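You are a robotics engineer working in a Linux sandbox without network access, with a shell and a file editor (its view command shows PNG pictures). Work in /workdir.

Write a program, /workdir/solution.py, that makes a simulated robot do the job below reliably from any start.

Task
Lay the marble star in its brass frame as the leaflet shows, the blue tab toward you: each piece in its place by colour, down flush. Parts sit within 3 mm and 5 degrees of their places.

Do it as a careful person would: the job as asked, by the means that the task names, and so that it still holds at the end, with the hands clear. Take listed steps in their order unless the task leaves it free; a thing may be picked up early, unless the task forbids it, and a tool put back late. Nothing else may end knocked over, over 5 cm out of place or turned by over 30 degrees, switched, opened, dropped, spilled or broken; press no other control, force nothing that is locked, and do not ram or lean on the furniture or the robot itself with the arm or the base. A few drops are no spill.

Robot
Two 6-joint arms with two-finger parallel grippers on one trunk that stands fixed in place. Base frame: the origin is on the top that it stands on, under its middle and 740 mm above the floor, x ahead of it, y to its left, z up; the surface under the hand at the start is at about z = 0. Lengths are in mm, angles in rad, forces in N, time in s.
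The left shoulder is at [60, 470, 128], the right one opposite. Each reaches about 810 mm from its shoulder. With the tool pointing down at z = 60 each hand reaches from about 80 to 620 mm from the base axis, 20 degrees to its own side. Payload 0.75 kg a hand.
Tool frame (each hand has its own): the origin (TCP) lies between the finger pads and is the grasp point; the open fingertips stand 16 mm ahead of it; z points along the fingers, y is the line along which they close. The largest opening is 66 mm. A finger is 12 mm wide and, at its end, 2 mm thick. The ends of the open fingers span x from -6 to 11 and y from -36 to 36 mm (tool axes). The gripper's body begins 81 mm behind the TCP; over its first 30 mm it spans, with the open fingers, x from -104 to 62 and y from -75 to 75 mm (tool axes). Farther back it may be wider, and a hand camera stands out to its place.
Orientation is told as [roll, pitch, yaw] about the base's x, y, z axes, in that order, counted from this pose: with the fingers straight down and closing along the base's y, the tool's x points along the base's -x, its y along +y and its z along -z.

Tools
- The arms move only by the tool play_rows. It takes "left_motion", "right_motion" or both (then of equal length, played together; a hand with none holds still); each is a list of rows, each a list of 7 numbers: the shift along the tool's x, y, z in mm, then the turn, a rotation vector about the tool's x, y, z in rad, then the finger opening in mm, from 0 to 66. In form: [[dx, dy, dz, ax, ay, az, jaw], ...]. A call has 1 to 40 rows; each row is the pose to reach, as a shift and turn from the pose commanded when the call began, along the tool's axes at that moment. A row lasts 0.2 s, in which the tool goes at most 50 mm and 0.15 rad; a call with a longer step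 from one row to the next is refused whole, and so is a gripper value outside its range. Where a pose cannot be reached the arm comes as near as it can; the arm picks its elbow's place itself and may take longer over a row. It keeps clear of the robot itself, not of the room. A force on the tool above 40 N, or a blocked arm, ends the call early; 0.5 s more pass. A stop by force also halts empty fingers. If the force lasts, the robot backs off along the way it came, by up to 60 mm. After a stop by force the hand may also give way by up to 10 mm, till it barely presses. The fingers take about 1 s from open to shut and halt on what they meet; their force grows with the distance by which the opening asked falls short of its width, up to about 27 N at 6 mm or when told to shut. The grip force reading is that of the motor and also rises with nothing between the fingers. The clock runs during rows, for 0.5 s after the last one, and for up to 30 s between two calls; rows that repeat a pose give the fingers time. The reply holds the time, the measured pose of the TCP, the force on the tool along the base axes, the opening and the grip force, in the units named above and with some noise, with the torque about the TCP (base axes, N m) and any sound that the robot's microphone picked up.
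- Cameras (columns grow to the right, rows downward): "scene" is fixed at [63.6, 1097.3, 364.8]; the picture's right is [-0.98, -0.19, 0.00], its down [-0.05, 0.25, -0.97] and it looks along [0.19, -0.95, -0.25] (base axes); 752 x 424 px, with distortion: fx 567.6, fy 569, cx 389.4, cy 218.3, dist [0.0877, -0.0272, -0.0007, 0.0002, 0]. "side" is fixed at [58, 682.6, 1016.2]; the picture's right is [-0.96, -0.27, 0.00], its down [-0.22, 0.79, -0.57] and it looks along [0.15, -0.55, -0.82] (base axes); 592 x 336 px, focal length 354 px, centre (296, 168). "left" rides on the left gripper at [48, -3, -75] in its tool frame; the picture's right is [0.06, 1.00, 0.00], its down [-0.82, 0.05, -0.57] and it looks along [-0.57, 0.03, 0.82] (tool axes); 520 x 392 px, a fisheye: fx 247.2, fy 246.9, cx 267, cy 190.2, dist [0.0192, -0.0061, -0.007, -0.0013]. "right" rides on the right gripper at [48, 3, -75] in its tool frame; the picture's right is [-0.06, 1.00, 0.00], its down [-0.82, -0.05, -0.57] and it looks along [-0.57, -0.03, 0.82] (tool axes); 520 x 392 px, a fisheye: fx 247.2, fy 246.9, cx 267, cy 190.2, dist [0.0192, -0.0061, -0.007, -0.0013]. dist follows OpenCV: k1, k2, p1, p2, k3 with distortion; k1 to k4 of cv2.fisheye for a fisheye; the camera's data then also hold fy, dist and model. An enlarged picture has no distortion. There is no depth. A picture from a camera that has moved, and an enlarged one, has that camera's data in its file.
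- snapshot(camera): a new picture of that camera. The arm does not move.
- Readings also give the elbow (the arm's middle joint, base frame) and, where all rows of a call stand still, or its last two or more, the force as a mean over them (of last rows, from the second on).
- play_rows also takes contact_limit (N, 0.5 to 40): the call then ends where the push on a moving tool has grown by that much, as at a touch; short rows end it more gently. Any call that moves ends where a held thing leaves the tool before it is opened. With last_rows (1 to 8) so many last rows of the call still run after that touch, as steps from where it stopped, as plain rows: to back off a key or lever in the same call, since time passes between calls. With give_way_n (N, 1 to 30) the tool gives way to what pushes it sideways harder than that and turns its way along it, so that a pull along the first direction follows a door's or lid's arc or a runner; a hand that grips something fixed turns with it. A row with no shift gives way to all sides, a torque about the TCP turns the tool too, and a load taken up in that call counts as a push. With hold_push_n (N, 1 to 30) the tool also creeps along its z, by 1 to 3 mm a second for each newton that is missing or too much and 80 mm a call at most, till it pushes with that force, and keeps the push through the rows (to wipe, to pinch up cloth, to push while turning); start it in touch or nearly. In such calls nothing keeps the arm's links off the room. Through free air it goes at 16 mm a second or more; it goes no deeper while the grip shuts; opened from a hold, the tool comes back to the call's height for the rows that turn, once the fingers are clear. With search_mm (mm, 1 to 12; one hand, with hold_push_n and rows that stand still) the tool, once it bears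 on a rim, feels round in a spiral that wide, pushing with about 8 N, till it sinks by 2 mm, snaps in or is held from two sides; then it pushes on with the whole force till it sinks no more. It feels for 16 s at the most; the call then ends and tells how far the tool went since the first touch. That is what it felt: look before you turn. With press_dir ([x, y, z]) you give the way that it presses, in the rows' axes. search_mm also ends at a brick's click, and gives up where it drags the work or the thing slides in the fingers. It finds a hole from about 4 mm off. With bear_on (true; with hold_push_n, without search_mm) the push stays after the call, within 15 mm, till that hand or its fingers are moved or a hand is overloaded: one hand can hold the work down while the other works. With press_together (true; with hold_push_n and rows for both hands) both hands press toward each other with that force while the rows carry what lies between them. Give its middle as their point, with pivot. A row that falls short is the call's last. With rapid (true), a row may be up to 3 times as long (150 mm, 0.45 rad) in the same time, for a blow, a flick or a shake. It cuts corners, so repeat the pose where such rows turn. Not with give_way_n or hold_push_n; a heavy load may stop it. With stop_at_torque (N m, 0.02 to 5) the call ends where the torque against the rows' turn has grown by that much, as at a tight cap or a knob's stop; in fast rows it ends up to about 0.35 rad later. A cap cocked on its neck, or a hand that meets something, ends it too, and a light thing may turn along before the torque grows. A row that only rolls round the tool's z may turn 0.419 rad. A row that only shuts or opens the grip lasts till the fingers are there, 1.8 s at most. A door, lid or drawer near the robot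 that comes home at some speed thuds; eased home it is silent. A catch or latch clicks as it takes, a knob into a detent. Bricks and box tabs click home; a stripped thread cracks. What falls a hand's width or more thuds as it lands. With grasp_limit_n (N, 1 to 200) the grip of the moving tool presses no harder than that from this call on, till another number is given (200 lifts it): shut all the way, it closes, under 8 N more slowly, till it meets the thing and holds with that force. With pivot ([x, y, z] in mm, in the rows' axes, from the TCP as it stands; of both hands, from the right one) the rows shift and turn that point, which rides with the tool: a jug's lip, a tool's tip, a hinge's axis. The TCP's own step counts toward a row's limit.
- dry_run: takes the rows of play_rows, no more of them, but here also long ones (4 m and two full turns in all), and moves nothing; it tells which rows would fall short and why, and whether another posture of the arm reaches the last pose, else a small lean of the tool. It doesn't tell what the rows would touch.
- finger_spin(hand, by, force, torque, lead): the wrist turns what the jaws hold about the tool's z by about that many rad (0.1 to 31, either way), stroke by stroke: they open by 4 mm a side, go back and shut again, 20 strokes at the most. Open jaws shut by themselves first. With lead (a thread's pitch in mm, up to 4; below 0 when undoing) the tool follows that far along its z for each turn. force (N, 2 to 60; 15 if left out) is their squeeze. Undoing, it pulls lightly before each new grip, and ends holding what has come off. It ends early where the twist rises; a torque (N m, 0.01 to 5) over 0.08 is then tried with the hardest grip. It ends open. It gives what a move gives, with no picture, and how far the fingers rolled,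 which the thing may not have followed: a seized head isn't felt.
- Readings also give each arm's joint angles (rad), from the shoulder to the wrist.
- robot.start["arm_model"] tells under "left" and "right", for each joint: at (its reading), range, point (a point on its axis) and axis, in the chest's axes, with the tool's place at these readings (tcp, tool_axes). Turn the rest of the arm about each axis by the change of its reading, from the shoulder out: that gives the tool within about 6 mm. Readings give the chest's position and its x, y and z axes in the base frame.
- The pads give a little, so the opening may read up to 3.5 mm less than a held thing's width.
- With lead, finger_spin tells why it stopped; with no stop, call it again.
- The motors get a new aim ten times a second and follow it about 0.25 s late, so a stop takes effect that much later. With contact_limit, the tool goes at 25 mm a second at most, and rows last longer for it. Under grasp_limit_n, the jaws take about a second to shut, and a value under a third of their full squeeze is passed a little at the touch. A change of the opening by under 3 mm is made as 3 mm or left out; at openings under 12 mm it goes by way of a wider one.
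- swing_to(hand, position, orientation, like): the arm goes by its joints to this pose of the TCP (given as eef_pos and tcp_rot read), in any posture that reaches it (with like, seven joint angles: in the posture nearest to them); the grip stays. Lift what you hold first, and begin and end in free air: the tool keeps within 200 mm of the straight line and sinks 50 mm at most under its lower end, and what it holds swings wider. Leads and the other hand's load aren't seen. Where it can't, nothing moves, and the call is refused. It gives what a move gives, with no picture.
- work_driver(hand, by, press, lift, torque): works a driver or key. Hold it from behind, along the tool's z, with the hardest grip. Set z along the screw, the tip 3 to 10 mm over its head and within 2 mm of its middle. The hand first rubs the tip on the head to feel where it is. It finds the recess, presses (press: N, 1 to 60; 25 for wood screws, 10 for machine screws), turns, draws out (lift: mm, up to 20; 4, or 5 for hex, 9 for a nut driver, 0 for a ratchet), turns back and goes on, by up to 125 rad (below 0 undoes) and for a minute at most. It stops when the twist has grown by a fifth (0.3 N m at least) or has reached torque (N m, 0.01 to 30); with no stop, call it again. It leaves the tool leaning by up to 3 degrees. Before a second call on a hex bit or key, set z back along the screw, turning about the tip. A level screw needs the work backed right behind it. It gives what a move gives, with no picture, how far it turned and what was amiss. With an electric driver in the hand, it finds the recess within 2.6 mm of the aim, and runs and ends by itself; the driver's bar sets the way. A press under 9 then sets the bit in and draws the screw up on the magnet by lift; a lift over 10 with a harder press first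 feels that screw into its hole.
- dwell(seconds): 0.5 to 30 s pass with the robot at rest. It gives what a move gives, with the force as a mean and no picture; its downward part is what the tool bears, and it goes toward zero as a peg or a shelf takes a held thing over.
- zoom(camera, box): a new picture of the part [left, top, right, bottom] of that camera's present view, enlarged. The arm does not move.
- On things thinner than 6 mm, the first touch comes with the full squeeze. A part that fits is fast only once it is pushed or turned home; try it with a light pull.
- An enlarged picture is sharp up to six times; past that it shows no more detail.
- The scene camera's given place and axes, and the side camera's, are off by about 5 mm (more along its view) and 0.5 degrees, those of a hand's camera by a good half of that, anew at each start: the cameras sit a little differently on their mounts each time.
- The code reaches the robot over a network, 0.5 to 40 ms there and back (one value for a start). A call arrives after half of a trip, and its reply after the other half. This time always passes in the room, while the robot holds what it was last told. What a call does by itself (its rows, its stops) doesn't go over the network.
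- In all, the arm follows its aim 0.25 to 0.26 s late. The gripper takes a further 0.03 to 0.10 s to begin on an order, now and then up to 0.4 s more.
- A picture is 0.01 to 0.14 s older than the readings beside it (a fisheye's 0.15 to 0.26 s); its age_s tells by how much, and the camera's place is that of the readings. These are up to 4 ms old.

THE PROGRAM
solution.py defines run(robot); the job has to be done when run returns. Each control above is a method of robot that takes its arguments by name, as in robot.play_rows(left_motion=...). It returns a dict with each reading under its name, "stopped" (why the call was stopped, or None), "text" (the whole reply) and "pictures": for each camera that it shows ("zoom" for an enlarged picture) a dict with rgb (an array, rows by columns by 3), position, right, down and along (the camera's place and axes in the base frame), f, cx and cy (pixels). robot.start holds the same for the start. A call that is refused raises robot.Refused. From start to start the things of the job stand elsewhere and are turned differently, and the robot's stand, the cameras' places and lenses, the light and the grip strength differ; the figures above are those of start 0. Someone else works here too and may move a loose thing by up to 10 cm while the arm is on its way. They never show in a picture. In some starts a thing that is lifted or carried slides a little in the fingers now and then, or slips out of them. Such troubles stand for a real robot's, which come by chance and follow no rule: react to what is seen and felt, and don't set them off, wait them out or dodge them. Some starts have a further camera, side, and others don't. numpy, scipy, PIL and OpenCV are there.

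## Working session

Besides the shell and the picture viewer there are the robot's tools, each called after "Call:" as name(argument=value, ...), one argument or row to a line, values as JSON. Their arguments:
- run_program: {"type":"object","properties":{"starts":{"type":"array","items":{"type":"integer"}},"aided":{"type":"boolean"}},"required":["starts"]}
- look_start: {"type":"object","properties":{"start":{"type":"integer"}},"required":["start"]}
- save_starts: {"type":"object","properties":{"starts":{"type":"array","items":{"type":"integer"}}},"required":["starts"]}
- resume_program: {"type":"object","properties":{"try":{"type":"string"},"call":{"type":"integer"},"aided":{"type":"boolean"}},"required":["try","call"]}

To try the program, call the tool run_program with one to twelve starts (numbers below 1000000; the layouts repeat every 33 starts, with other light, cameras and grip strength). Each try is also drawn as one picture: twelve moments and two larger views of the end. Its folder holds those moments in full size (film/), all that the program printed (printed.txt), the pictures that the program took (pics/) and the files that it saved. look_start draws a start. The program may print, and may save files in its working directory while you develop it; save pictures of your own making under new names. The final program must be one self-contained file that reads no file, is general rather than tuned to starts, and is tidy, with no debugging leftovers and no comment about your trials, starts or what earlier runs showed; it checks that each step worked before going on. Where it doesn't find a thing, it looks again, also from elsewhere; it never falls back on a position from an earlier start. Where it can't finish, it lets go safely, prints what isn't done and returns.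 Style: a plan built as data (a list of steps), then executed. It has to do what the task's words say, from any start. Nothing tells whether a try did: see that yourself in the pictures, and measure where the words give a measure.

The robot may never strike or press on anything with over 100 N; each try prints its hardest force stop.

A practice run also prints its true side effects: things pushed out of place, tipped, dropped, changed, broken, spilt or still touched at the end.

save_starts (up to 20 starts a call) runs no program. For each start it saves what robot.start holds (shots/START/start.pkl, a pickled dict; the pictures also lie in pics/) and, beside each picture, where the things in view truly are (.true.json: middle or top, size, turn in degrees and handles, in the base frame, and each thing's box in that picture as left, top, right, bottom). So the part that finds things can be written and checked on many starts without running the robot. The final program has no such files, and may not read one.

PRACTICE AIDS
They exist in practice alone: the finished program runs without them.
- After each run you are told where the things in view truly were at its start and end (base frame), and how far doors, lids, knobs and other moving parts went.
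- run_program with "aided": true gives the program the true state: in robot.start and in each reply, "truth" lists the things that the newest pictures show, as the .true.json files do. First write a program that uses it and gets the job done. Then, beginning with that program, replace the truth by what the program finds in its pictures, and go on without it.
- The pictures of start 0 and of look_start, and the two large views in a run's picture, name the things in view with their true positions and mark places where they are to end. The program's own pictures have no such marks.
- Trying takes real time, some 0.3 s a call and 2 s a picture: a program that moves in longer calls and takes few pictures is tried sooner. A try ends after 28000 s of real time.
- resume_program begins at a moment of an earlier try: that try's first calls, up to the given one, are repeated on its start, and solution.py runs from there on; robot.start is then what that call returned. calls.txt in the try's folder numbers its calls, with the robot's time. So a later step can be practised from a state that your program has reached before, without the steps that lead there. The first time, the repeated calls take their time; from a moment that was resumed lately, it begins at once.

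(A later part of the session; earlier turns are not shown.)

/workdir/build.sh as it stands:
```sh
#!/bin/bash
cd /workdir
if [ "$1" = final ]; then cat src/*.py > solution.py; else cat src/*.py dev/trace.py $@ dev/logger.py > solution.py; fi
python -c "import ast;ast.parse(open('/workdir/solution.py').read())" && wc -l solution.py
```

```bash
cd /workdir && cat src/2_vision*; cat dev/k5.py; cat dev/trace.py; cat dev/tr.sh dev/rc.sh; ls runs | tail -30
```

```text
# ---------------------------------------------------------------- pictures and edge fitting

TIP_Z = 16.0            # fingertips ahead of the TCP
PAD_X = 3.0             # middle of the fingertips along the tool's x
OPEN = 66.0
WOOD = np.array([190.0, 155.0, 110.0])      # the table's colour once the white is balanced


class View:
    """A picture of a hand's fisheye camera, with the place from which it is believed to be taken."""

    def __init__(self, picture, camera, gains):
        self.picture, self.camera, self.gains = picture, camera, gains
        self.rgb = (picture["rgb"] * gains).astype(np.float32)
        self.focal = np.array([picture["f"], picture.get("fy", picture["f"])])
        self.centre = np.array([picture["cx"], picture["cy"]]) - 0.5
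        self.hidden = np.ones(self.rgb.shape[:2], np.uint8)
        self.hidden[2:-2, 2:-2] = 0
        v, u = np.indices(self.hidden.shape)
        self.hidden[np.hypot(u - self.centre[0], v - self.centre[1]) > 1.03 * self.focal[0]] = 1

    def pixels(self, X):
        x, y, z = np.moveaxis(apply(inverse(self.camera), X), -1, 0)
        r = np.hypot(x, y) + 1e-9
        angle = np.minimum(np.arctan2(r, z), 1.5)
        bent = angle * np.polyval([*self.picture["dist"][::-1], 1.0], angle ** 2)
        return np.stack([x, y], -1) * (bent / r)[..., None] * self.focal + self.centre

    def colours(self, uv):
        return sample(self.rgb, uv)

    def shows(self, uv):
        return sample(self.hidden, uv, cv2.INTER_NEAREST, 1) == 0

    def mask(self, corners, grow=0):
        """The pixels covered by the convex body with these corners."""
        mixed = corners[:, None] + (corners[None] - corners[:, None]) * np.array([0.25, 0.5])[:, None, None, None]
        hull = cv2.convexHull(self.pixels(mixed.reshape(-1, 3)).astype(np.float32))
        mask = cv2.fillConvexPoly(np.zeros_like(self.hidden), np.round(hull * 8).astype(np.int32), 1, shift=3)
        if grow:
            disc = cv2.getStructuringElement(cv2.MORPH_ELLIPSE, (2 * abs(grow) + 1,) * 2)
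            mask = cv2.dilate(mask, disc) if grow > 0 else cv2.erode(mask, disc)
        return mask

    def hide_fingers(self, tool, gap):
        for side in (1, -1):
            y = gap / 2
            blade = [[9, y, 16], [-2, y, 16], [9, y + 1, 16], [-17, y, -75], [20, y + 14, -28], [-17, y + 30, -75]]
            knuckle = [[17, y + 10, -20], [24, y + 36, -30], [24, 130, -50], [-17, 130, -75], [-17, y + 10, -75]]
            for part in (blade, knuckle):
                self.hidden |= self.mask(apply(tool, np.array(part) * [1, side, 1]), 3)
        self.hidden[int(0.89 * len(self.hidden)):] = 1


def sample(image, uv, method=cv2.INTER_LINEAR, outside=0):
    """The image's values at an array of pixel positions."""
    grid = np.asarray(uv, np.float32).reshape(-1, 2)
    padded = np.zeros((len(grid) // 1024 + 1, 1024, 2), np.float32)
    padded.reshape(-1, 2)[:len(grid)] = grid
    values = cv2.remap(image, padded, None, method, borderValue=outside)
    return values.reshape(-1, *image.shape[2:])[:len(grid)].reshape(np.shape(uv)[:-1] + image.shape[2:])


@dataclass
class Edges:
    """Points on a model's visible edges, in the model's axes."""
    points: np.ndarray
    along: np.ndarray
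    outward: np.ndarray
    kind: np.ndarray

    def __getitem__(self, keep):
        return Edges(self.points[keep], self.along[keep], self.outward[keep], self.kind[keep])

    def moved(self, T):
        return Edges(apply(T, self.points), self.along @ T[:3, :3].T, self.outward @ T[:3, :3].T, self.kind)

    @staticmethod
    def line(a, b, outward, kind, count, margin):
        points = a + (b - a) * np.linspace(margin, 1 - margin, count)[:, None]
        return Edges(points, np.tile(unit(b - a), (count, 1)), np.tile(outward, (count, 1)), np.full(count, kind))

    @staticmethod
    def join(parts):
        return Edges(*(np.concatenate(column) for column in zip(*(vars(part).values() for part in parts))))


@dataclass
class Fit:
    pose: np.ndarray
    support: float = 0.0        # share of the visible edge points that lie on edges of the picture
    count: int = 0              # number of those points
    merit: float = -np.inf      # how closely they lie there, less the strain against the prior


def match_edges(view, T, edges, radius, feature):
    """Search across each edge point for the sharpest drop of feature(colour profiles, kinds)."""
    world = apply(T, edges.points)
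    uv = view.pixels(world)
    along = unit(view.pixels(world + 0.1 * edges.along @ T[:3, :3].T) - uv)
    across = along[:, ::-1] * [1, -1]
    across *= np.sign(((view.pixels(world + 0.1 * edges.outward @ T[:3, :3].T) - uv) * across).sum(1))[:, None]
    offsets = np.arange(-radius - 1.5, radius + 1.6, 0.5)
    lines = uv[:, None] + offsets[:, None] * across[:, None]
    profiles = np.mean([view.colours(lines + k * along[:, None]) for k in (-1.5, 0, 1.5)], 0)
    values = feature(profiles, edges.kind)
    drop, offsets = values[:, :-4] - values[:, 4:], offsets[2:-2]
    before, here, after = drop[:, :-2], drop[:, 1:-1], drop[:, 2:]
    usable = view.shows(lines[:, 3:-3])
    score = here * ((here >= before) & (here >= after) & usable) * np.exp(-0.5 * (offsets[1:-1] / radius) ** 2)
    rows, best = np.arange(len(uv)), score.argmax(1)
    a, b, c = before[rows, best], here[rows, best], after[rows, best]
    shift = offsets[best + 1] + 0.25 * (a - c) / np.minimum(a - 2 * b + c, -1e-6)
    visible = view.shows(uv)
    return uv + across * np.clip(shift, -radius, radius)[:, None], across, visible, visible & (score[rows, best] > 5)


def fit_pose(view, T, model, feature, radii, prior, sigmas):
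    """Move pose T till the edges model(T) lie on the picture's, held near the prior pose by the sigmas.

    Blur shifts each kind of edge by a fraction of a pixel; these shifts are fitted along with the pose.
    """
    fit = Fit(T)
    for radius in radii:
        edges = model(T)
        found, across, visible, matched = match_edges(view, T, edges, radius, feature)
        if matched.sum() < 8:
            return Fit(T)
        edges, found, across = edges[matched], found[matched], across[matched]
        kinds = (edges.kind[:, None] == np.unique(edges.kind)).astype(float)
        stiffness = np.r_[1 / np.asarray(sigmas, float), np.full(kinds.shape[1], 1 / 0.3)] ** 2
        blur = np.zeros(kinds.shape[1])

        def miss(T):
            return ((view.pixels(apply(T, edges.points)) - found) * across).sum(1) + kinds @ blur

        for _ in range(4):
            r = miss(T)
            J = np.c_[np.stack([(miss(T @ screw(d)) - r) / 1e-4 for d in 1e-4 * np.eye(6)], 1), kinds]
            weight = 1 / (1 + (r / (0.25 * radius)) ** 2) / (0.4 * radius) ** 2
            H = J.T @ (J * weight[:, None])
            gradient = J.T @ (r * weight) + stiffness * np.r_[unscrew(inverse(prior) @ T), blur]
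            change = -np.linalg.solve(H + np.diag(stiffness), gradient)
            T, blur = T @ screw(change[:6]), blur + change[6:]
        count = int((abs(miss(T)) < 0.9).sum())
        strain = stiffness @ np.r_[unscrew(inverse(prior) @ T), blur] ** 2
        fit = Fit(T, count / visible.sum(), count, np.exp(-0.5 * (miss(T) / 0.4) ** 2).sum() - 0.5 * strain)
    return fit


def darkness(profiles, kinds):
    return -profiles.mean(-1)


def fit_fingers(view, tool, gap):
    """The tool's pose as the outlines of its fingertips show it."""
    parts = []
    for side in (1, -1):
        near, far, root, back = np.array([[8.7, 0, 16], [-1.8, 0, 16], [-9.4, 0, -30], [17.3, 10.6, -20]])
        for a, b, outward, count in ((near, far, [0, -1, 0], 6), (far, root, [-0.3, -1, 0], 16),
                                     (near, back, [1, 0, 0], 16)):
            a, b = ((v + [0, gap / 2, 0]) * [1, side, 1] for v in (a, b))
            parts.append(Edges.line(a, b, np.array(outward) * [1.0, side, 1], 0, count, 1 / count))
    lens = inverse(tool) @ view.camera
    edges = Edges.join(parts).moved(inverse(lens))
    fit = fit_pose(view, view.camera, lambda T: edges, darkness, (14, 10, 6, 4, 2, 2), view.camera,
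                   [2, 2, 4, 0.005, 0.005, 0.005])
    fit.pose = fit.pose @ inverse(lens)
    return fit


# ---------------------------------------------------------------- seeing the frame

# Mixes of red, green and blue that are higher inside an edge than outside, by the kind of edge.
# Black marble does not stand out from the joints.
EDGE_KINDS = {"strip top": (1, 0, -1), "strip foot": (1, 0, -1), "white": (0, 0, 1),
              "green": (-1.3, 1, 0.5), "red": (0.7, -1.5, 0.8), "yellow": (0.6, 0.6, -0.5)}
KIND = {name: number for number, name in enumerate(EDGE_KINDS)}


def frame_feature(profiles, kinds):
    return (profiles * np.array(list(EDGE_KINDS.values()))[kinds][:, None]).sum(-1)


def frame_edges(eye, laid, count=9):
    """The frame's edges that show from the point eye; laid maps the filled pockets to their colours."""
    solids = [(inset(cell.polygon, 0.9), "white") for cell in BORDER]
    solids += [(inset(cell.polygon, 1.7), colour) for cell, colour in laid.items()]

    def sight_line(X, z):
        return X + (eye - X) * ((z - X[:, 2:]) / (eye[2] - X[:, 2:]))

    walls, tops = [], []
    for cell in POCKETS:
        if cell in laid:
            continue
        hole = inset(cell.polygon, STRIP_HALF)
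        for a, b, n in zip(hole, np.roll(hole, -1, 0), at_height(normals(hole), 0)):
            slope = (eye[:2] - a) @ n[:2] / eye[2]
            if 0 < slope < 1.1:
                z, other, kind = STRIP_TOP - 0.3, -THICK, "strip top"
            elif slope < -0.3:
                z, other, kind = -THICK + 0.1, STRIP_TOP, "strip foot"
            else:
                continue
            line = Edges.line(at_height(a, z), at_height(b, z), -n, KIND[kind], count, 0.1)
            walls.append(line[depth_in(hole, sight_line(line.points, other) - 2 * n) > 1.5])
    if walls:
        walls = Edges.join(walls)
        above = sight_line(walls.points, 0)
        tops.append(walls[np.max([depth_in(solid, above) for solid, _ in solids], 0) < -0.7])
    for solid, colour in solids:
        for a, b, n in zip(solid, np.roll(solid, -1, 0), at_height(normals(solid), 0)):
            if colour in KIND and (eye[:2] - a) @ n[:2] < 0.1 * eye[2]:
                tops.append(Edges.line(at_height(a, 0), at_height(b, 0), n, KIND[colour], count, 0.15))
    return Edges.join(tops)


def fit_frame(view, guess, laid, radii=(6, 4, 2, 2), sigmas=(4, 4, 3, 0.02, 0.02, 0.02)):
    def model(T):
        return frame_edges((inverse(T) @ view.camera)[:3, 3], laid)

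    return fit_pose(view, guess, model, frame_feature, radii, guess, sigmas)


class TopView:
    """A picture laid out on the level z, on a grid of the table."""
    STEP = 2.0

    def __init__(self, view, z, low=(-60, -680), high=(780, 680)):
        eye = view.camera[:3, 3]
        reach = 1.5 * (eye[2] - z)
        axes = [np.arange(max(a, middle - reach), min(b, middle + reach), self.STEP)
                for a, b, middle in zip(low, high, eye)]
        self.points = at_height(np.stack(np.meshgrid(*axes, indexing="ij"), -1), z)
        uv = view.pixels(self.points)
        self.rgb = view.colours(uv)
        self.seen = view.shows(uv) & (np.linalg.norm((self.points - eye)[..., :2], axis=-1) < reach)

    @classmethod
    def stencil(cls, polygons, yaw, reach):
        """The cells of a square patch of the grid that lie in the polygons, turned about its middle."""
        axis = np.arange(-int(reach / cls.STEP), int(reach / cls.STEP) + 1) * cls.STEP
        grid = np.stack(np.meshgrid(axis, axis, indexing="ij"), -1) @ turn(UP * yaw)[:2, :2]
        return np.any([depth_in(polygon, grid) > 0 for polygon in polygons], 0).astype(np.float32)

    @staticmethod
    def mean(values, stencil):
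        return cv2.filter2D(values.astype(np.float32), -1, stencil / stencil.sum(), borderType=cv2.BORDER_CONSTANT)


def find_frame(view, laid):
    """Look for the ring of white marble round the pockets anywhere on the table; the blue tab gives its turn."""
    top = TopView(view, FLUSH_Z)
    blue = top.rgb[..., 2] / np.median(top.rgb[top.seen][:, 2])
    light = np.clip(blue - 1, -0.5, 0.6) * top.seen
    border = [cell.polygon for cell in BORDER]
    rest = [cell.polygon for cell in POCKETS]
    best = []
    for yaw in np.linspace(-EIGHTH / 2, EIGHTH / 2, 10, endpoint=False):
        score = top.mean(light, top.stencil(border, yaw, 150)) - top.mean(light, top.stencil(rest, yaw, 150))
        best.append((score.max(), flat(*top.points.reshape(-1, 3)[score.argmax()], yaw)))
    guess = max(best, key=lambda entry: entry[0])[1]
    tab = at_height(np.stack(np.meshgrid(np.linspace(-152, -138, 5), np.linspace(-18, 18, 9)), -1), -15)

    def blueness(T):
        uv = view.pixels(apply(T, tab))
        return np.mean(view.shows(uv) & (view.colours(uv) @ [-1.3, 0, 1] > 0))

    def turned(T):
        return max((T @ flat(0, 0, 0, k * EIGHTH) for k in range(8)), key=blueness)

    fit = fit_frame(view, turned(guess), laid, (8, 6, 5, 4, 3, 2, 2), (15, 15, 15, 0.08, 0.08, 0.08))
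    frame = turned(fit.pose)
    return frame if fit.support > 0.6 and fit.count > 120 and blueness(frame) > 0.15 else None


def white_balance(views):
    """Gains that bring the bare table in these views to its usual colour."""
    tops = [TopView(view, 0, (100, -520), (600, 520)) for view in views]
    return views[0].gains * WOOD / np.median(np.concatenate([top.rgb[top.seen] for top in tops]), 0)


from f1 import *
D=pickle.load(open('../runs/021_start57/finds.pkl','rb'))
for d in D:
    if len(d['shots'])==3 and 330<d['shots'][-1]['call']<480:
        sc=S.Scene(arms); sc.frame=d['frame']; sc.sheet=d['sheet']; sc.laid={S.POCKETS[k]:c for k,c in d['laid'].items()}; sc.loose=[S.Piece(c,P) for c,P in d['loose']]
        vs=[]
        for s in d['shots']:
            v=S.View(s['pic'],s['camera'],s['gains']); v.hidden=s['hidden'].copy(); vs.append(v)
        T,c=S.locate(S.DIAMOND,[(v,sc.trace(v,'black')) for v in vs],d['point'],sc.ground,sc.seats(S.DIAMOND).values()); p=S.Piece('black',T)
        print(p.place.round(),'%.0f %.2f'%(57.3*S.tilt_of(T),c),sc.pocket_of(p) is not None,end='; ')
print()
from scipy.spatial.transform import Rotation as Ro
sc=S.Scene(arms); ok=[]
def measure(d,h):
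    T=S.pose(Ro.from_euler('xyz',d[h+'_tcp_rot']).as_matrix()@S.DOWN,d[h+'_eef_pos']); a=arms[h=='right']; P=S.hand_points(50); X=S.apply(T,P); D=sc.fixture_distance(X)
    return D.min(),np.linalg.norm((S.apply(T,a.chain.wrist)-a.chain.shoulder)[:2]),a.reach_for(T),*P[D.argmin()],*X[D.argmin()],d[h+'_joint angles'][3],d[h+'_joint angles'][5]
for f in sorted(glob.glob('../runs/0[12]*/log.pkl')):
    for i,(n,k,d) in enumerate(pickle.load(open(f,'rb'))):
        if n!='play_rows' or 'text' not in d: continue
        h='left' if 'left_motion' in k else 'right'
        if 'out of reach' in d['text']: print(f[8:-8],i,np.array(measure(d,h)).round(1),[l for l in d['text'].split('\n') if 'reach' in l][0][-75:])
        else: ok.append(measure(d,h))
ok=np.array(ok); print(ok[np.argsort(ok[:,0])[:30:3]].round(1)); print(ok[np.argsort(ok[:,2])[:20:4]].round(1))


# ---- dev only
np.set_printoptions(suppress=True,precision=2,linewidth=200)
import builtins as _b
_out=open('trace.txt','w') if __name__!='P' else None
def print(*a,**k):
    _b.print(*a,**k,file=_out,flush=True)
    if _out and len(a)==1 and isinstance(a[0],str) and a[0][0]!=' ': _b.print(*a)
def _d6(T): return unscrew(T)*[1,1,1,57.3,57.3,57.3]
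def _wrap(cls,name,before=None,after=None):
    f=getattr(cls,name)
    def g(self,*a,**k):
        c=before(self,*a,**k) if before else None
        r=f(self,*a,**k)
        if after: after(self,r,c,*a,**k)
        return r
    setattr(cls,name,g)
_last={}
def _keep(name):
    f=globals()[name]
    def g(*a,**k):
        r=f(*a,**k); _last[name]=r; _last.setdefault(name+'s',[]).append(r); return r
    globals()[name]=g
_keep('fit_piece'); _keep('fit_frame')
def _now(j):
    a=j.arms[0]; return 't=%.0f #%d'%(max(x.reply['t'] for x in j.arms),vars(a.robot).get('i',len(a.robot.log)-1))
def _prep(j,r,c):
    print('frame',_d6(j.scene.frame),'sheet',j.scene.sheet[:3,3],_now(j))
    print('loose',len(j.scene.loose),' '.join('%s(%.0f,%.0f)'%(p.colour[0],*p.place[:2]) for p in sorted(j.scene.loose,key=lambda p:p.colour)))
_wrap(Job,'prepare',after=_prep)
_wrap(Job,'lay',before=lambda j,s:print('==',s,POCKETS.index(s.pocket),_now(j)))
def _pk0(j,r):
    print(' pick',r.arm.hand,r.piece.colour,r.piece.place,'lean %.2f cost %.1f'%(tilt_of(r.grip),r.cost),'to',r.target[:3,3],_now(j)); return r.piece.pose.copy()
_wrap(Job,'pick',before=_pk0,after=lambda j,_,c,r:print('  took: moved',_d6(inverse(c)@r.piece.pose)[[0,1,2,5]],'gap',j.arm.gap))
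def _h0(j,v): _last['fit_pieces']=[]
def _h1(j,r,c,v):
    fs=_last['fit_pieces']; b=max(fs,key=lambda f:f.merit)
    print('   held',_d6(inverse(PADS)@j.held.pose@j.grip@PADS),'sup %.2f/%d n%d'%(b.support,b.count,len(fs)),end=' ' if _last.get('target') is not None else '\n')
_wrap(Job,'sight_held',_h0,_h1)
def _i0(j,t): _last['target']=inverse(j.scene.frame)@t
def _i1(j,r,c,t): _last['target']=None
_wrap(Job,'insert',_i0,_i1)
_wrap(Job,'free_hand',before=lambda j:_last.update(target=None))
def _sp(j,r,c,v,*a,**k):
    f=_last['fit_frame']; _last['frame']=r
    if j.held is not None and _last.get('target') is not None:
        T=inverse(r@_last['target'])@j.arm.tool@j.held.pose; cs=apply(T,at_height(j.held.shape.outline,-THICK))
        print('| frame %.2f/%d'%(f.support,f.count),'miss %.2f level %.1f'%(-depth_in(j.held.shape.outline,cs).min(),cs[:,2].mean()),_d6(T)[3:],'F',j.arm.read('ft_force'),_now(j))
_wrap(Job,'sight_pockets',after=_sp)
def _cs(j,r,c,s,*a):
    f=_last['fit_piece']; print('  seat',r,_d6(inverse(_last['frame']@s.pose)@f.pose),'%.2f/%d'%(f.support,f.count),'frame %.2f'%_last['fit_frame'].support,_now(j))
_wrap(Job,'is_flush',after=_cs)
def _off(j):
    ts=[t for n,k,d in j.arms[0].robot.log[-20:] if n=='snapshot' for t in d.get('truth') or []]
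    ds=[P[:2,3]-t['centre'][:2] for t in ts for P in [p.pose for p in j.scene.loose]+[j.scene.frame@c.pose for c in j.scene.laid] if np.linalg.norm(P[:2,3]-t['centre'][:2])<18]
    return np.r_[np.median(ds,0),0] if ds else 0
def _true(j,p):
    for n,k,d in j.arms[0].robot.log[::-1][:6]:
        ts=[t for t in d.get('truth') or [] if t['name'].startswith(p.colour) and np.linalg.norm(p.place-t['centre'])<40]
        if n=='snapshot' and ts:
            t=min(ts,key=lambda t:np.linalg.norm(p.place-t['centre'])); return 'err %s true z %.0f tilt %s'%((p.place-t['centre']-_off(j)).round(),t['centre'][2],t['tilt'])
    return ''
_finds=[]
def _s1(j,r,c,lost):
    p,level=r; print('  found',p.colour,p.place.round(),'level' if level else 'tilt %.0f share %.2f'%(57.3*tilt_of(p.pose),_last['locate'][1]),'r %.0f'%np.linalg.norm((p.place-j.scene.frame[:3,3])[:2]),_true(j,p),_now(j))
_wrap(Job,'search',before=lambda j,p:print(' search',p.colour,p.place.round(),_now(j)),after=_s1)
_keep('locate')
_lr=Job.look_round
def _look_round(j,point):
    sc=j.scene; d=dict(point=point,colour=j.lost[-1].colour if j.lost else None,shots=[],frame=sc.frame,sheet=sc.sheet,laid={POCKETS.index(c):k for c,k in sc.laid.items()},loose=[(p.colour,p.pose.copy()) for p in sc.loose])
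    _finds.append(d)
    for v in _lr(j,point):
        d['shots'].append(dict(pic=v.picture,camera=v.camera,gains=v.gains,hidden=v.hidden.copy(),truth=j.arms[0].robot.log[-1][2].get('truth'),call=len(j.arms[0].robot.log)-1)); yield v
Job.look_round=_look_round
_wrap(Job,'put_down',before=lambda j,s:print(' put down',s[:3,3],'tilt %.0f'%(57.3*tilt_of(s)),_now(j)))
def _sz(j,r):
    T=r.piece.pose@r.grip; print(' seize',r.arm.hand,'cost %.1f'%r.cost,'tip',apply(T,[3,0,16]),'cant %.2f tilt %.2f'%(T[2,1],tilt_of(T)),'face' if abs(r.grip[2,1])>.7 else 'side',_now(j))
_wrap(Job,'seize',before=_sz,after=lambda j,*a:print('  seized gap',j.arm.gap))
def _rv(j,r,c,*a):
    gone=[p for p in c if p not in j.loose]; new=[p for p in j.loose if p not in c]
    if gone or new: print('  review: gone',[(p.colour,p.place.round()) for p in gone],'new',[(p.colour,p.place.round()) for p in new])
_wrap(Scene,'review',before=lambda j,*a:list(j.loose),after=_rv)
_wrap(Job,'draw',before=lambda j,r:print(' draw',r.arm.hand,r.piece.pose[:3,3],'tilt %.2f cost %.1f'%(tilt_of(r.grip),r.cost),'to',r.target[:3,3],_now(j)))
def _mv(a,r,c,*T,**k):
    if k.get('push'): print('  pressed',_d6(inverse(T[-1])@a.tool),'dz %.1f'%(a.tool[2,3]-T[-1][2,3]),a.read('ft_force')); _last['pressed']=1
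_wrap(Arm,'move',after=_mv)
def _sp2(j,r,c,*a):
    if _last.pop('pressed',0) and j.held is None: print('  felt %.1f'%apply(inverse(r),fingertip(j.arm.tool))[2],'%.2f/%d'%(_last['fit_frame'].support,_last['fit_frame'].count))
_wrap(Job,'sight_pockets',after=_sp2)
_wrap(Job,'is_flush',before=lambda j,*a:_last.pop('pressed',0))
_wrap(Job,'visit',before=lambda j,p,c:print(' visit',p.colour,POCKETS.index(c),_now(j)))
_wrap(Job,'inspect',before=lambda j:print(' inspect',_now(j)))
#!/bin/bash
# tr.sh RUN PATTERN BEFORE AFTER
grep -B${3:-8} -A${4:-0} -E "$2" /workdir/runs/$1/trace.txt | sed -E 's/held //g; s/sup //g; s/frame //; s/ +/ /g; s/\[ /[/g; s/([0-9]\.[0-9])[0-9]/\1/g; s/ t=[0-9]+//' | cut -c1-${W:-170}
#!/bin/bash
for r in "$@"; do echo "## $r"; grep -E "INJECT|found|seize|draw|^[a-z]+ (diamond|square) at|seat False|felt|Stopped|gone" /workdir/runs/$r/trace.txt | sed -E 's/ +/ /g; s/\[ /[/g; s/\. / /g; s/\.\]/]/g; s/([0-9]\.[0-9])[0-9]/\1/g; s/ t=[0-9]+//; s/^[a-z]+ (diamond|square) at [0-9]+ degrees//; s/array//g' | grep -v "let go" | tr '\n' ';' | sed 's/; INJECT/\nINJECT/g'; echo; done
015_start17
015_start9
016_start22
016_start23
016_start24
016_start26
017_start25
017_start27
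018_start28
018_start29
018_start30
018_start32
019_start0
019_start1
019_start12
019_start17
019_start6
019_start9
020_start20
020_start21
020_start28
020_start32
021_start43
021_start51
021_start55
021_start56
021_start57
021_start59
021_start61
021_start64
```

```bash
cd /workdir && cat src/3_pieces*; cat dev/inject.py
```

```text
# ---------------------------------------------------------------- seeing the pieces


TOP_EDGE, FOOT_EDGE = -BEVEL, BEVEL - THICK


def outline_edges(shape, eye, levels=(TOP_EDGE, FOOT_EDGE)):
    """A piece's edges as seen from the point eye; levels picks the edges of the sides that face it."""
    parts = []
    for a, b, n in zip(shape.outline, np.roll(shape.outline, -1, 0), normals(shape.outline)):
        breadth = THICK * ((eye[:2] - a) @ n) / (eye @ eye)      # the angle under which the side shows
        for z in [TOP_EDGE] if breadth < 0 else [-THICK / 2] if breadth < 0.008 else levels:
            parts.append(Edges.line(at_height(a, z), at_height(b, z), at_height(n, 0), 0, 20, 0.07))
    return Edges.join(parts)


def colour_bins(rgb):
    r, g, b = np.moveaxis(np.log(np.maximum(rgb, 0) + 20), -1, 0)
    features = np.stack([(r + g + b - 9) / 8.5, (r - g + 0.9) / 2.0, (g - b + 0.5) / 2.0], -1)
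    return np.clip(features * 32, 0, 31).astype(int)


def likeness(view, inside, outside):
    """A function that tells how much a colour belongs to the pixels inside rather than outside, 0 to 100."""
    def histogram(mask):
        counts = np.zeros((32, 32, 32))
        np.add.at(counts, tuple(colour_bins(view.rgb[(mask > 0) & (view.hidden == 0)]).T), 1)
        return gaussian_filter(counts, (1.5, 0.6, 0.6)) / max(1, counts.sum())

    own, other = histogram(inside), histogram(outside)
    table = 100 * own / (own + other + 2e-4)
    return lambda rgb: table[tuple(np.moveaxis(colour_bins(rgb), -1, 0))]


def contrast(profiles, kinds):
    half = profiles.shape[1] // 2
    way = unit(profiles[:, :half - 2].mean(1) - profiles[:, half + 3:].mean(1))
    return (profiles * way[:, None]).sum(-1)


def fit_piece(view, shape, guess, sigmas, slack=4.0, axes=None, levels=(TOP_EDGE, FOOT_EDGE)):
    """Fit a piece, starting up to slack mm off: first by its colour, then by its sharp edges.

    A polished side shows the piece's colour or mirrors the surroundings, so both cases are tried.
    The sigmas hold along the given axes, or else along the piece's own.
    """
    axes = guess if axes is None else axes
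    piece = inverse(axes) @ guess
    scale = view.focal[0] / np.linalg.norm(view.camera[:3, 3] - guess[:3, 3])

    def model(*levels):
        return lambda T: outline_edges(shape, (inverse(T @ piece) @ view.camera)[:3, 3], levels).moved(piece)

    def attempt(level):
        T = axes
        for reach in (max(4, round(slack * scale)), 3):
            body, rim = apply(T @ piece, shape.corners), reach // 2 + 1
            like = likeness(view, view.mask(apply(T, model(level)(T).points[::3]), -min(rim, round(7 * scale))),
                            view.mask(body, 2 * reach + 4) - view.mask(body, rim))
            T = fit_pose(view, T, model(level), lambda profiles, kinds: like(profiles),
                         (reach, reach, 0.6 * reach + 1), axes, sigmas).pose
        return fit_pose(view, T, model(*levels), contrast, (2, 1.5), axes, sigmas)

    fit = max(attempt(TOP_EDGE), attempt(FOOT_EDGE), key=lambda fit: fit.merit)
    fit.pose = fit.pose @ piece
    return fit


def fit_held(view, shape, pads, seated, last):
    """Fit the top of a piece that can only slide and dip between the finger pads, and is likeliest to sit as before.

    seated is its proper pose in the axes of the pads, last the pose in which it is expected.
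    """
    def slide(T):
        return unscrew(inverse(pads) @ T @ inverse(seated)) * [1, 0, 1, 0, 1, 0]

    def fit_from(dx, dz, dip):
        axes = pads @ screw(slide(last) + [dx, 0, dz, 0, dip, 0])
        fit = fit_piece(view, shape, axes @ seated, [1, 0.3, 1.5, 0.008, 0.015, 0.008], 4, axes, (TOP_EDGE,))
        fit.merit -= np.linalg.norm((slide(fit.pose) - slide(last)) * [3, 0, 1, 0, 60, 0])
        return fit

    fits = [fit_from(0, 0, 0)]
    if fits[0].support < 0.8:
        fits += [fit_from(*x) for x in product((-3, 0, 3), (-2, 4), (-0.3, -0.15, 0, 0.15, 0.3))]
    return max(fits, key=lambda fit: fit.merit)


def colour_tests(rgb):
    """For each colour of marble, where it shows."""
    r, g, b = np.moveaxis(rgb, -1, 0)
    green = (g - r > 0.08 * g + 4) & (g > b + 3)
    return {"green": green,
            "black": (b > 0.76 * r) & (b < 1.3 * r + 12) & (g < 145) & ~green,
            "yellow": (g - b > 0.2 * g + 33) & (r > g - 5) & (r - g < 1.1 * (g - b)),
            "red": (r - g > 0.22 * r + 5) & (g - b < 0.5 * (r - g))}


@dataclass(eq=False)
class Piece:
    colour: str
    pose: np.ndarray
    merit: float = 0.0
    tries: int = 0          # to take it up where it has fallen

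    @property
    def shape(self):
        return SHAPES[self.colour]

    @property
    def place(self):
        return apply(self.pose, [0, 0, -THICK / 2])

    @property
    def corners(self):
        return apply(self.pose, self.shape.corners)

    def distance(self, X):
        """At most how far the points are from the piece; below zero inside it."""
        local = apply(inverse(self.pose), X)
        return np.maximum(-depth_in(self.shape.outline, local), abs(local[..., 2] + THICK / 2) - THICK / 2)


def match_shape(top, shape, matching, known, least):
    """Level poses at which the shape covers the matching cells of a top view, the best first."""
    inside, outside = np.where(matching, 1, -1) * known, matching * known
    yaws = np.arange(0, shape.period, np.pi / 16)
    scores = []
    for yaw in yaws:
        ring = top.stencil([inset(shape.outline, -13)], yaw, 70) - top.stencil([inset(shape.outline, -5)], yaw, 70)
        scores.append(top.mean(inside, top.stencil([shape.outline], yaw, 50)) - top.mean(outside, ring))
    score, found = np.max(scores, 0), []
    while score.max() > least:
        cell = np.unravel_index(score.argmax(), score.shape)
        found.append(flat(*top.points[cell], yaws[np.argmax([layer[cell] for layer in scores])]))
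        score[np.linalg.norm(top.points - top.points[cell], axis=-1) < 32] = -1
    return found


def coverage(view, piece):
    """The share of the piece's top that shows its colour."""
    spots = np.concatenate([np.linspace(0.15, 0.85, 5)[:, None] * corner for k in np.linspace(0, 1, 4, endpoint=False)
                            for corner in (1 - k) * piece.shape.outline + k * np.roll(piece.shape.outline, 1, 0)])
    uv = view.pixels(apply(piece.pose, at_height(spots, 0)))
    return float(np.mean(colour_tests(view.colours(uv))[piece.colour] & view.shows(uv)))


def on_wood(view, piece):
    """Whether it is mostly the table that shows round the piece."""
    ring = inset(piece.shape.outline, -16)
    uv = view.pixels(apply(piece.pose, at_height(np.linspace(ring, np.roll(ring, 1, 0), 10), -THICK / 2)))
    r, g, b = view.colours(uv)[view.shows(uv)].T
    return np.sum((r - b > 0.22 * r) & (g - b > 0.7 * (r - g))) > 0.55 * len(r)


def in_plain_view(view, piece):
    sight = view.camera[:3, 3] - piece.place
    return unit(sight)[2] > 0.75 and bool(view.shows(view.pixels(apply(piece.pose, 1.3 * piece.shape.corners))).all())


def stands_out(view, piece):
    """Whether the piece's outline holds another colour than its surroundings, even if glare has paled it."""
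    inside, outside = view.mask(piece.corners, -2), view.mask(piece.corners, 12) - view.mask(piece.corners, 4)
    inside, outside = (view.rgb[(mask > 0) & (view.hidden == 0)] for mask in (inside, outside))
    if min(len(inside), len(outside)) < 50:
        return False
    return np.mean(np.linalg.norm(unit(inside) - unit(np.median(outside, 0)), axis=1) > 0.05) > 0.5


def find_pieces(view, bare):
    """The pieces that lie flat on the table; bare(points) tells where nothing else stands."""
    top = TopView(view, THICK - 4)
    known, pieces = top.seen & bare(top.points), []
    for colour, matching in colour_tests(top.rgb).items():
        for guess in match_shape(top, SHAPES[colour], matching, known, 0.45):
            fit = fit_piece(view, SHAPES[colour], raised(guess, 4), [6, 6, 2, 0.01, 0.01, 0.15], 8)
            piece = Piece(colour, fit.pose, fit.merit)
            if fit.support > 0.6 and fit.count > 40 and coverage(view, piece) > 0.55 and on_wood(view, piece):
                pieces.append(piece)
    return pieces


def surface(shape, count=200):
    """Points strewn evenly over a piece's faces, about its middle, each with its area along the outward normal."""
    top, foot = at_height(shape.outline, THICK / 2), at_height(shape.outline, -THICK / 2)
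    faces = [(top[0], top[1], top[3]), (foot[0], foot[3], foot[1])]
    faces += [(foot[k - 1], foot[k], top[k - 1]) for k in range(4)]
    points, areas = [], []
    for corner, a, b in faces:
        area = np.cross(a - corner, b - corner)
        k = np.arange(int(count * np.linalg.norm(area) / 8000))[:, None]
        points.append(corner + (k + 0.5) / len(k) * (a - corner) + (0.5 + 0.618 * k) % 1 * (b - corner))
        areas.append(np.tile(area / len(k), (len(k), 1)))
    return np.concatenate(points), np.concatenate(areas)


def locate(shape, traces, near, ground, seats):
    """The pose, however tilted, in which a piece near that point best covers its traces; and how well it does.

    Each trace is a view with an image that is 1 where the piece shows, -1 where it does not and 0 where in doubt.
    ground(points) gives the height of what lies under each point, and that below which it is out of sight.
    seats are the poses of the empty pockets, too snug to be hit by chance.
    Upright faces may mirror other colours, and a piece that lies low is likelier than one on tiptoe.
    """
    points, areas = surface(shape)
    random, corner = np.random.default_rng(0), near[:2] - 120
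    heights = np.stack(ground(at_height(np.mgrid[:240, :240].T + corner, 0)), -1).astype(np.float32)

    def rate(R, middle):
        X, A = points @ R.transpose(0, 2, 1) + middle[:, None], areas @ R.transpose(0, 2, 1)
        floor, rim = np.moveaxis(sample(heights, X[..., :2] - corner, cv2.INTER_NEAREST), -1, 0)
        trust, cover = np.clip(2 * unit(A)[..., 2] - 0.4, 0.25, 1), 0
        for view, trace in traces:
            size = np.maximum(0, (A * unit(view.camera[:3, 3] - X)).sum(-1)) * (X[..., 2] > rim)
            shows = sample(trace, view.pixels(X))
            cover += (size * np.where(shows > 0, 0.5 + 0.5 * trust, trust) * shows).sum(1) / len(traces)
        gap = (X[..., 2] - floor).min(1)
        return cover - 80 * np.maximum(0, abs(gap) - 1) - 12 * middle[:, 2], cover / (SIDE * shape.width)

    angles = random.uniform(0, 2 * np.pi, (4000, 3))
    angles[:, 1] = random.choice([0, 0.3, 0.6, 1, np.pi / 2], 4000)
    R, middle = Rotation.from_euler("zyz", angles).as_matrix(), random.normal([*near[:2], 28], [22, 22, 11], (40000, 3))
    inside = sum(sample(gaussian_filter(trace, 8), view.pixels(middle)) for view, trace in traces)
    middle = middle[np.argsort(-inside)[:4000]]
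    for k, seat in enumerate(seats):
        R[-1 - k], middle[-1 - k] = seat[:3, :3], apply(seat, [0, 0, -THICK / 2])
    best = np.argsort(-rate(R, middle)[0])[:60]
    for spread in np.geomspace(1, 0.08, 24):
        steps = random.normal(0, spread, (len(best), 12, 6)) * np.linspace(0, 1, 12)[:, None]
        R = turn(0.35 * steps[..., 3:].reshape(-1, 3)) @ np.repeat(R[best], 12, 0)
        middle = (middle[best, None] + 6 * steps[..., :3]).reshape(-1, 3)
        score, cover = rate(R, middle)
        best_of_each = score.reshape(-1, 12).argmax(1) + 12 * np.arange(len(best))
        best = best_of_each if spread > 0.3 else np.argsort(-score)[:30]
    R, middle = R[best[0]], middle[best[0]]
    upright = R if R[2, 2] > 0 else R * [1, -1, -1]
    return pose(upright, middle + THICK / 2 * upright[:, 2]), cover[best[0]]


# ---------------------------------------------------------------- reading the leaflet

SHEET = np.array([[-210.0, 0], [210, 0], [210, 297], [-210, 297]])      # x to the right, y up the sheet
SHEET_LEAN = 0.5
DRAWINGS = np.array([[-150, 192], [-25, 75], [126, 68.5]])      # the three dark ones; the last is from above
DRAWING_SCALE = 0.362
STEP_ICONS = np.array([[-14, 254], [85, 255], [185, 255], [-115, 124]])


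def sheet_pose(x, y, yaw):
    return flat(x, y, 5, yaw) @ pose(turn([0, SHEET_LEAN, 0]) @ [[0, 0, -1], [-1, 0, 0], [0, 1, 0]])


def find_leaflet(view, frame):
    """The pose of the leaflet that stands behind the frame: a white sheet with dark drawings."""
    ring = np.stack([np.cos(np.arange(8) * EIGHTH), np.sin(np.arange(8) * EIGHTH)], 1)
    ink = (DRAWINGS[:, None] + 25 * ring).reshape(-1, 2)
    paper = (DRAWINGS[1:, None] + 66 * ring[[0, 1, 3, 4, 5, 7]]).reshape(-1, 2)
    along = np.linspace(-190, 190, 12)
    foot, table = (np.stack([along, np.full(12, v)], 1) for v in (8, -14))
    shifts = at_height(np.stack(np.meshgrid(np.arange(120, 300, 6), np.arange(-150, 150, 8)), -1).reshape(-1, 2), 0)
    best = []
    for yaw in np.linspace(-0.3, 0.3, 13):
        T = sheet_pose(*frame[:2, 3], yaw)
        score = sum(sign * view.colours(view.pixels(apply(T, at_height(spots, 0)) + shifts[:, None]))[..., 2].mean(1)
                    for spots, sign in ((paper, 1), (ink, -1), (foot, 0.5), (table, -0.5)))
        best.append((score.max(), flat(*shifts[score.argmax()]) @ T))
    guess = max(best, key=lambda entry: entry[0])[1]
    edges = Edges.join([Edges.line(*at_height(np.array([a, b, n]), 0), 0, 40, 0.02)
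                        for a, b, n in zip(SHEET, np.roll(SHEET, -1, 0), normals(SHEET))])
    fit = fit_pose(view, guess, lambda T: edges, lambda profiles, kinds: profiles[..., 2], (10, 8, 6, 4, 2, 2), guess,
                   [10, 10, 10, 0.02, 0.04, 0.02])
    return fit.pose if fit.support > 0.6 and fit.count > 50 else None


def read_leaflet(view, sheet):
    """The colours in the order of the leaflet's steps and the colour of each pocket, or None if unreadable."""
    def colour_at(spot):
        uv = view.pixels(apply(sheet, at_height(spot + np.mgrid[-2:3, -2:3].reshape(2, -1).T, 0)))
        shares = {colour: np.mean(shows & view.shows(uv)) for colour, shows in colour_tests(view.colours(uv)).items()}
        return max(shares, key=shares.get) if max(shares.values()) > 0.5 else None

    pattern = {cell: colour_at(DRAWINGS[2] + DRAWING_SCALE * cell.pose[1::-1, 3] * [-1, 1]) for cell in POCKETS}
    order = [colour_at(spot) for spot in STEP_ICONS]
    unread = [colour for colour in SHAPES if colour not in order]
    if len(unread) == 1:
        order = [colour or unread[0] for colour in order]
    complete = all([c for cell, c in pattern.items() if cell.shape is shape].count(colour) == 4
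                   for colour, shape in SHAPES.items())
    return (order, pattern) if complete and set(order) == set(SHAPES) else None




# ---- dev only: let go of the piece on the way, to practise the recovery
_rng=np.random.default_rng(0); _left={}
_travel=Job.travel
def _drop_travel(j,arm,goal):
    if not _left:
        global _rng; _rng=np.random.default_rng(int(abs(arm.robot.start['right_eef_pos'][0]*10))+SEED); _left.update(n=0)
    held=j.held; key=len(j.scene.laid)
    if held is None or _last.get('target') is None or key in _left: return _travel(j,arm,goal)
    _left[key]=1
    if _rng.uniform()>RATE[held.colour]: return _travel(j,arm,goal)
    way=[arm.tool]
    for T in j.planner.way(arm,goal,held): way+=arm.line(way[-1],T,4)
    r=np.array([np.linalg.norm((T-j.scene.frame)[:2,3]) for T in way])
    k=int(_rng.choice(np.nonzero(r<max(r.min()+1,165 if _rng.uniform()<.3 else 95))[0])); a=max(0,k-13); b=min(len(way)-1,k+7)
    if a>1: _travel(j,arm,way[a])
    print(' '); print(' INJECT r %.0f'%r[k],_now(j))
    arm.jaw=held.shape.width+3; arm.move(way[b]); arm.grip(arm.jaw)
    raise Mishap('let go')
Job.travel=_drop_travel
RATE=dict(green=.8,black=1,yellow=.6,red=.6); SEED=0
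```

```bash
cd /workdir && ./build.sh && cd dev && cat f1.py | head -30; sed -n '/^from scipy/,$p' k5.py > /tmp/k5b.py; (echo "from f1 import *"; cat /tmp/k5b.py) > k6.py; time python k6.py 2>&1 | cut -c1-220 | tail -60
```

```text
2045 solution.py
from util import *
_log=load('../runs/014_start9'); arms=[S.Arm(Fake(_log),h) for h in('left','right')]
def finds(pattern='0*'):
    "the examine triples: views round a clue with the true stray"
    out=[]
    for run in sorted(glob.glob(f'../runs/{pattern}/finds.pkl')):
        D=pickle.load(open(run,'rb'))
        ds=[P[:2,3]-t['centre'][:2] for d in D for s in d['shots'] for t in s['truth'] or [] for P in [P for c,P in d['loose']]+[d['frame']@S.POCKETS[k].pose for k in d['laid']] if np.linalg.norm(P[:2,3]-t['centre'][:2])<18 and np.linalg.norm(P[:2,3]-d['frame'][:2,3])<260]
        off=np.r_[np.median(ds,0),0] if ds else np.zeros(3)
        for d in D:
            if not d['colour'] or not d['shots'] or d['shots'][0]['truth'] is None: continue
            d['run']=run[8:-10]; d['views']=[]; d['id']='%s#%d'%(d['run'][1:].replace('_start','/'),d['shots'][-1]['call'])
            for s in d['shots']:
                v=S.View(s['pic'],s['camera'],s['gains']); v.hidden=s['hidden'].copy(); d['views'].append(v)
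            sc=d['scene']=S.Scene(arms); sc.frame=d['frame']; sc.sheet=d['sheet']; sc.laid={S.POCKETS[k]:c for k,c in d['laid'].items()}; sc.loose=[S.Piece(c,P) for c,P in d['loose']]
            all_=[t for s in d['shots'] for t in s['truth']]
            d['off']=off
            tr=[dict(t,centre=t['centre']+off) for t in all_ if t['name'].startswith(d['colour'])]
            known=[(d['frame']@S.POCKETS[k].pose)[:2,3] for k,c in d['laid'].items() if c==d['colour']]
            tr=[t for t in tr if not any(np.linalg.norm(k-t['centre'][:2])<14 and t['centre'][2]<22 for k in known) and not any(c==d['colour'] and np.linalg.norm(P[:2,3]-t['centre'][:2])<16 and t['centre'][2]<10 for c,P in d['loose'])]
            d['true']=min(tr,key=lambda t:np.linalg.norm(d['point'][:2]-t['centre'][:2])) if tr else None
            out.append(d)
    return out
def wire(im,v,T,sh,M,col):
    C=[S.at_height(sh.outline,0),S.at_height(sh.outline,-18)]
    segs=[(c[k-1],c[k]) for c in C for k in range(4)]+[(C[0][k],C[1][k]) for k in range(4)]
    for a,b in segs:
        u=v.pixels(S.apply(T,np.linspace(a,b,4)))@M[:,:2].T+M[:,2]; cv2.polylines(im,[np.round(u*8).astype(np.int32)],False,col,1,cv2.LINE_AA,3)
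def patch(v,img,centre,k=1.6,n=220):
    c=v.pixels(np.array(centre)); M=np.array([[k,0,n/2-k*c[0]],[0,k,n/2-k*c[1]]])
013_start7 102 [ -7.9 128.1 159.7  70.   35.  -78.  126.3 424.8  87.1   2.8   0.7] (row 5: the arm would meet the robot's body; short by 5.0 mm and 0.017 rad)
013_start9 94 [-10.8 143.6 182.8  70.  -35.  -62.  125.5 453.9 104.2   2.7   1. ] (row 1: the arm would meet the robot's body; short by 6.0 mm and 0.035 rad)
013_start9 102 [-10.  142.7 188.6  70.  -35.  -62.  122.  454.  115.9   2.7   1. ] (row 1: the arm would meet the robot's body; short by 7.0 mm and 0.035 rad)
013_start9 110 [-15.2 145.6 201.6  70.  -35.  -62.  116.  452.  137.7   2.7   1.2] row 1: the arm would meet the robot's body; short by 11.0 mm and 0.035 rad)
013_start9 116 [-14.3 149.  226.6  70.  -35.  -62.  117.8 454.5 170.1   2.6   1.3] row 3: the arm would meet the robot's body; short by 14.0 mm and 0.017 rad)
013_start9 118 [-13.2 153.8 228.6  70.  -35.  -62.  117.9 451.  172.2   2.6   1.3] row 6: the arm would meet the robot's body; short by 12.0 mm and 0.017 rad)
013_start9 125 [-11.7 155.4 228.9  70.  -35.  -62.  119.3 450.9 171.1   2.6   1.3] row 10: the arm would meet the robot's body; short by 7.0 mm and 0.035 rad)
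013_start9 132 [-12.5 155.4 228.2  70.  -35.  -62.  118.9 452.  170.5   2.6   1.3] row 10: the arm would meet the robot's body; short by 7.0 mm and 0.035 rad)
013_start9 139 [-16.3 158.5 232.4  70.  -35.  -62.  114.9 452.  179.4   2.6   1.4] 7 (row 7: the arm would meet the robot's body; short by 3.0 mm and 0.0 rad)
013_start9 146 [-14.4 159.  231.5  70.  -35.  -62.  116.  449.4 177.    2.6   1.4] row 10: the arm would meet the robot's body; short by 6.0 mm and 0.017 rad)
013_start9 153 [-15.5 159.  231.8  70.  -35.  -62.  115.5 451.4 177.6   2.6   1.4] row 10: the arm would meet the robot's body; short by 6.0 mm and 0.017 rad)
013_start9 160 [-15.5 159.5 232.1  70.  -35.  -62.  115.8 452.  178.1   2.6   1.4] row 10: the arm would meet the robot's body; short by 7.0 mm and 0.035 rad)
016_start24 386 [ 20.  237.2 269.5  28.   63.  -26.  151.7 527.2 121.1   2.4   1.5] row 14: the arm would meet the robot's body; short by 8.0 mm and 0.035 rad)
020_start21 908 [   6.2  203.1  228.1   70.   -35.   -62.   150.2 -483.2  121.2    2.6    1.1] (row 1: the arm would meet the robot's body; short by 4.0 mm and 0.017 rad)
021_start57 773 [ 18.1 238.6 265.8  28.   63.  -26.  151.  524.7 113.2   2.4   1.4] row 1: the arm would meet the robot's body; short by 19.0 mm and 0.017 rad)
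021_start57 777 [ 12.6 234.5 252.4  42.  -88.  -55.  146.4 418.3 125.2   2.5   1.3]  (row 2: the arm would meet the robot's body; short by 12.0 mm and 0.0 rad)
021_start57 779 [  9.5 231.5 260.5  28.  -63.  -26.  153.2 440.9 119.1   2.4   1.4] 2 (row 2: the arm would meet the robot's body; short by 3.0 mm and 0.0 rad)
021_start57 786 [  8.2 234.4 247.6   3.5 -27.   16.  174.3 468.4  28.2   2.5   1.3] (row 1: the arm would meet the robot's body; short by 6.0 mm and 0.017 rad)
021_start57 789 [ 23.6 230.9 261.7  70.   35.  -62.  156.3 453.3 165.6   2.4   1.4] row 12: the arm would meet the robot's body; short by 0.0 mm and 0.052 rad)
021_start57 791 [  3.2 230.1 262.6  42.   88.  -55.  136.7 479.2 178.    2.4   1.4] (row 5: the arm would meet the robot's body; short by 1.0 mm and 0.157 rad)
021_start57 803 [ -2.2 177.8 208.5  42.   88.  -55.  136.2 509.6  93.6   2.6   0.9] (row 1: the arm would meet the robot's body; short by 7.0 mm and 0.035 rad)
[[ -16.8  152.9  248.3   70.   -35.   -62.   113.7  450.2  201.2    2.5    1.5]
 [ -16.   159.   231.8   70.   -35.   -62.   114.9  451.   178.3    2.6    1.4]
 [ -15.5  159.5  231.8   70.   -35.   -62.   115.5  451.1  177.9    2.6    1.4]
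 [ -15.2  155.1  183.1   70.    35.   -62.    87.2  402.4   92.9    2.7    0.9]
 [ -14.7  145.7  202.    70.   -35.   -62.   116.3  451.   138.2    2.7    1.2]
 [ -13.3  157.6  238.7   70.   -35.   -62.   118.2  452.5  185.1    2.5    1.4]
 [ -13.   147.   177.4   70.    35.   -62.    62.1 -395.    90.7    2.7    0.9]
 [ -12.6  155.3  228.    70.   -35.   -62.   118.7  451.5  170.3    2.6    1.3]
 [ -11.7  147.2  228.9   70.   -35.   -62.   120.4  454.3  171.7    2.6    1.3]
 [ -11.3  159.5  241.1   70.   -35.   -62.   119.8  450.7  186.7    2.5    1.4]]
[[ -8.3 127.8 159.3  70.   35.  -78.  125.9 425.   86.8   2.8   0.7]
 [-11.  143.8 182.7  70.  -35.  -62.  125.4 453.8 104.    2.7   1. ]
 [-10.1 143.8 183.7  70.  -35.  -62.  126.3 454.6 104.9   2.7   1. ]
 [-11.  142.8 188.6  70.  -35.  -62.  121.1 454.2 116.4   2.7   1. ]
 [  1.5 163.6 190.9  70.  -35.  -78.   86.8 384.6 103.1   2.7   0.8]]
real	0m4.786s
user	0m4.157s
sys	0m0.783s
```

```bash
cd /workdir && grep -n -B3 -A3 "cannot get there" runs/021_start57/trace.txt | sed -E 's/ +/ /g' | cut -c1-170 | head -70
```

```text
203- seat True [-1.57 0.03 2.69 0.49 0.93 0.48] 0.85/85 frame 0.86 t=1714 #768
204-== yellow square at 270 degrees 14 t=1714 #768
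205- pick left yellow [200.41 495.6 8.79] lean 0.55 cost 2.8 to [120. 5. 18.] t=1714 #768
206:yellow square at 270 degrees: the arm cannot get there
207- pick left yellow [199.04 495.01 8.69] lean 0.55 cost 2.8 to [120. 5. 18.] t=1730 #774
208:yellow square at 270 degrees: the arm cannot get there
209- pick left yellow [199.68 494.93 9.18] lean 0.55 cost 4.8 to [120. 5. 18.] t=1737 #778
210-REFUSED swing_to it found no way there; nothing moved
211:yellow square at 270 degrees: the arm cannot get there
212- pick left yellow [199.68 494.93 9.18] lean 0.55 cost 4.8 to [120. 5. 18.] t=1740 #781
213:yellow square at 270 degrees: the arm cannot get there
214- pick left yellow [199.58 495.41 8.65] lean 0.55 cost 7.4 to [135. -10. 18.] t=1744 #787
215:yellow square at 270 degrees: the arm cannot get there
216- pick left yellow [199.58 495.41 8.65] lean 0.55 cost 9.4 to [135. -10. 18.] t=1750 #790
217:yellow square at 270 degrees: the arm cannot get there
218- draw left [199.62 494.85 18.35] tilt 0.50 cost 0.5 to [244.59 495.42 17.65] t=1756 #794
219- pressed [11.19 2.03 3.57 0.08 2.92 -0.38] dz 2.2 [-17.8 -0.2 24.8]
220- pick left yellow [244.58 495.41 8.65] lean 0.00 cost 1.4 to [346.91 -17.42 30. ] t=1763 #797
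221:yellow square at 270 degrees: the arm cannot get there
222- pick left yellow [235.98 495.81 8.66] lean 0.30 cost 1.7 to [346.91 -17.42 30. ] t=1771 #804
223- took: moved [ 0.05 -0.01 0.27 -0.03] gap 48.3
224- held [ 0.48 0.25 1.15 -0. 0.26 -0.09] sup 0.98/57 n1 held [ 0.6 0.22 0.86 -0.12 -0.31 0.01] sup 0.98/56 n1 | frame 0.93/185 miss 1.77 level 9.5 [ 0.46 -0.28 0.14] F 
```

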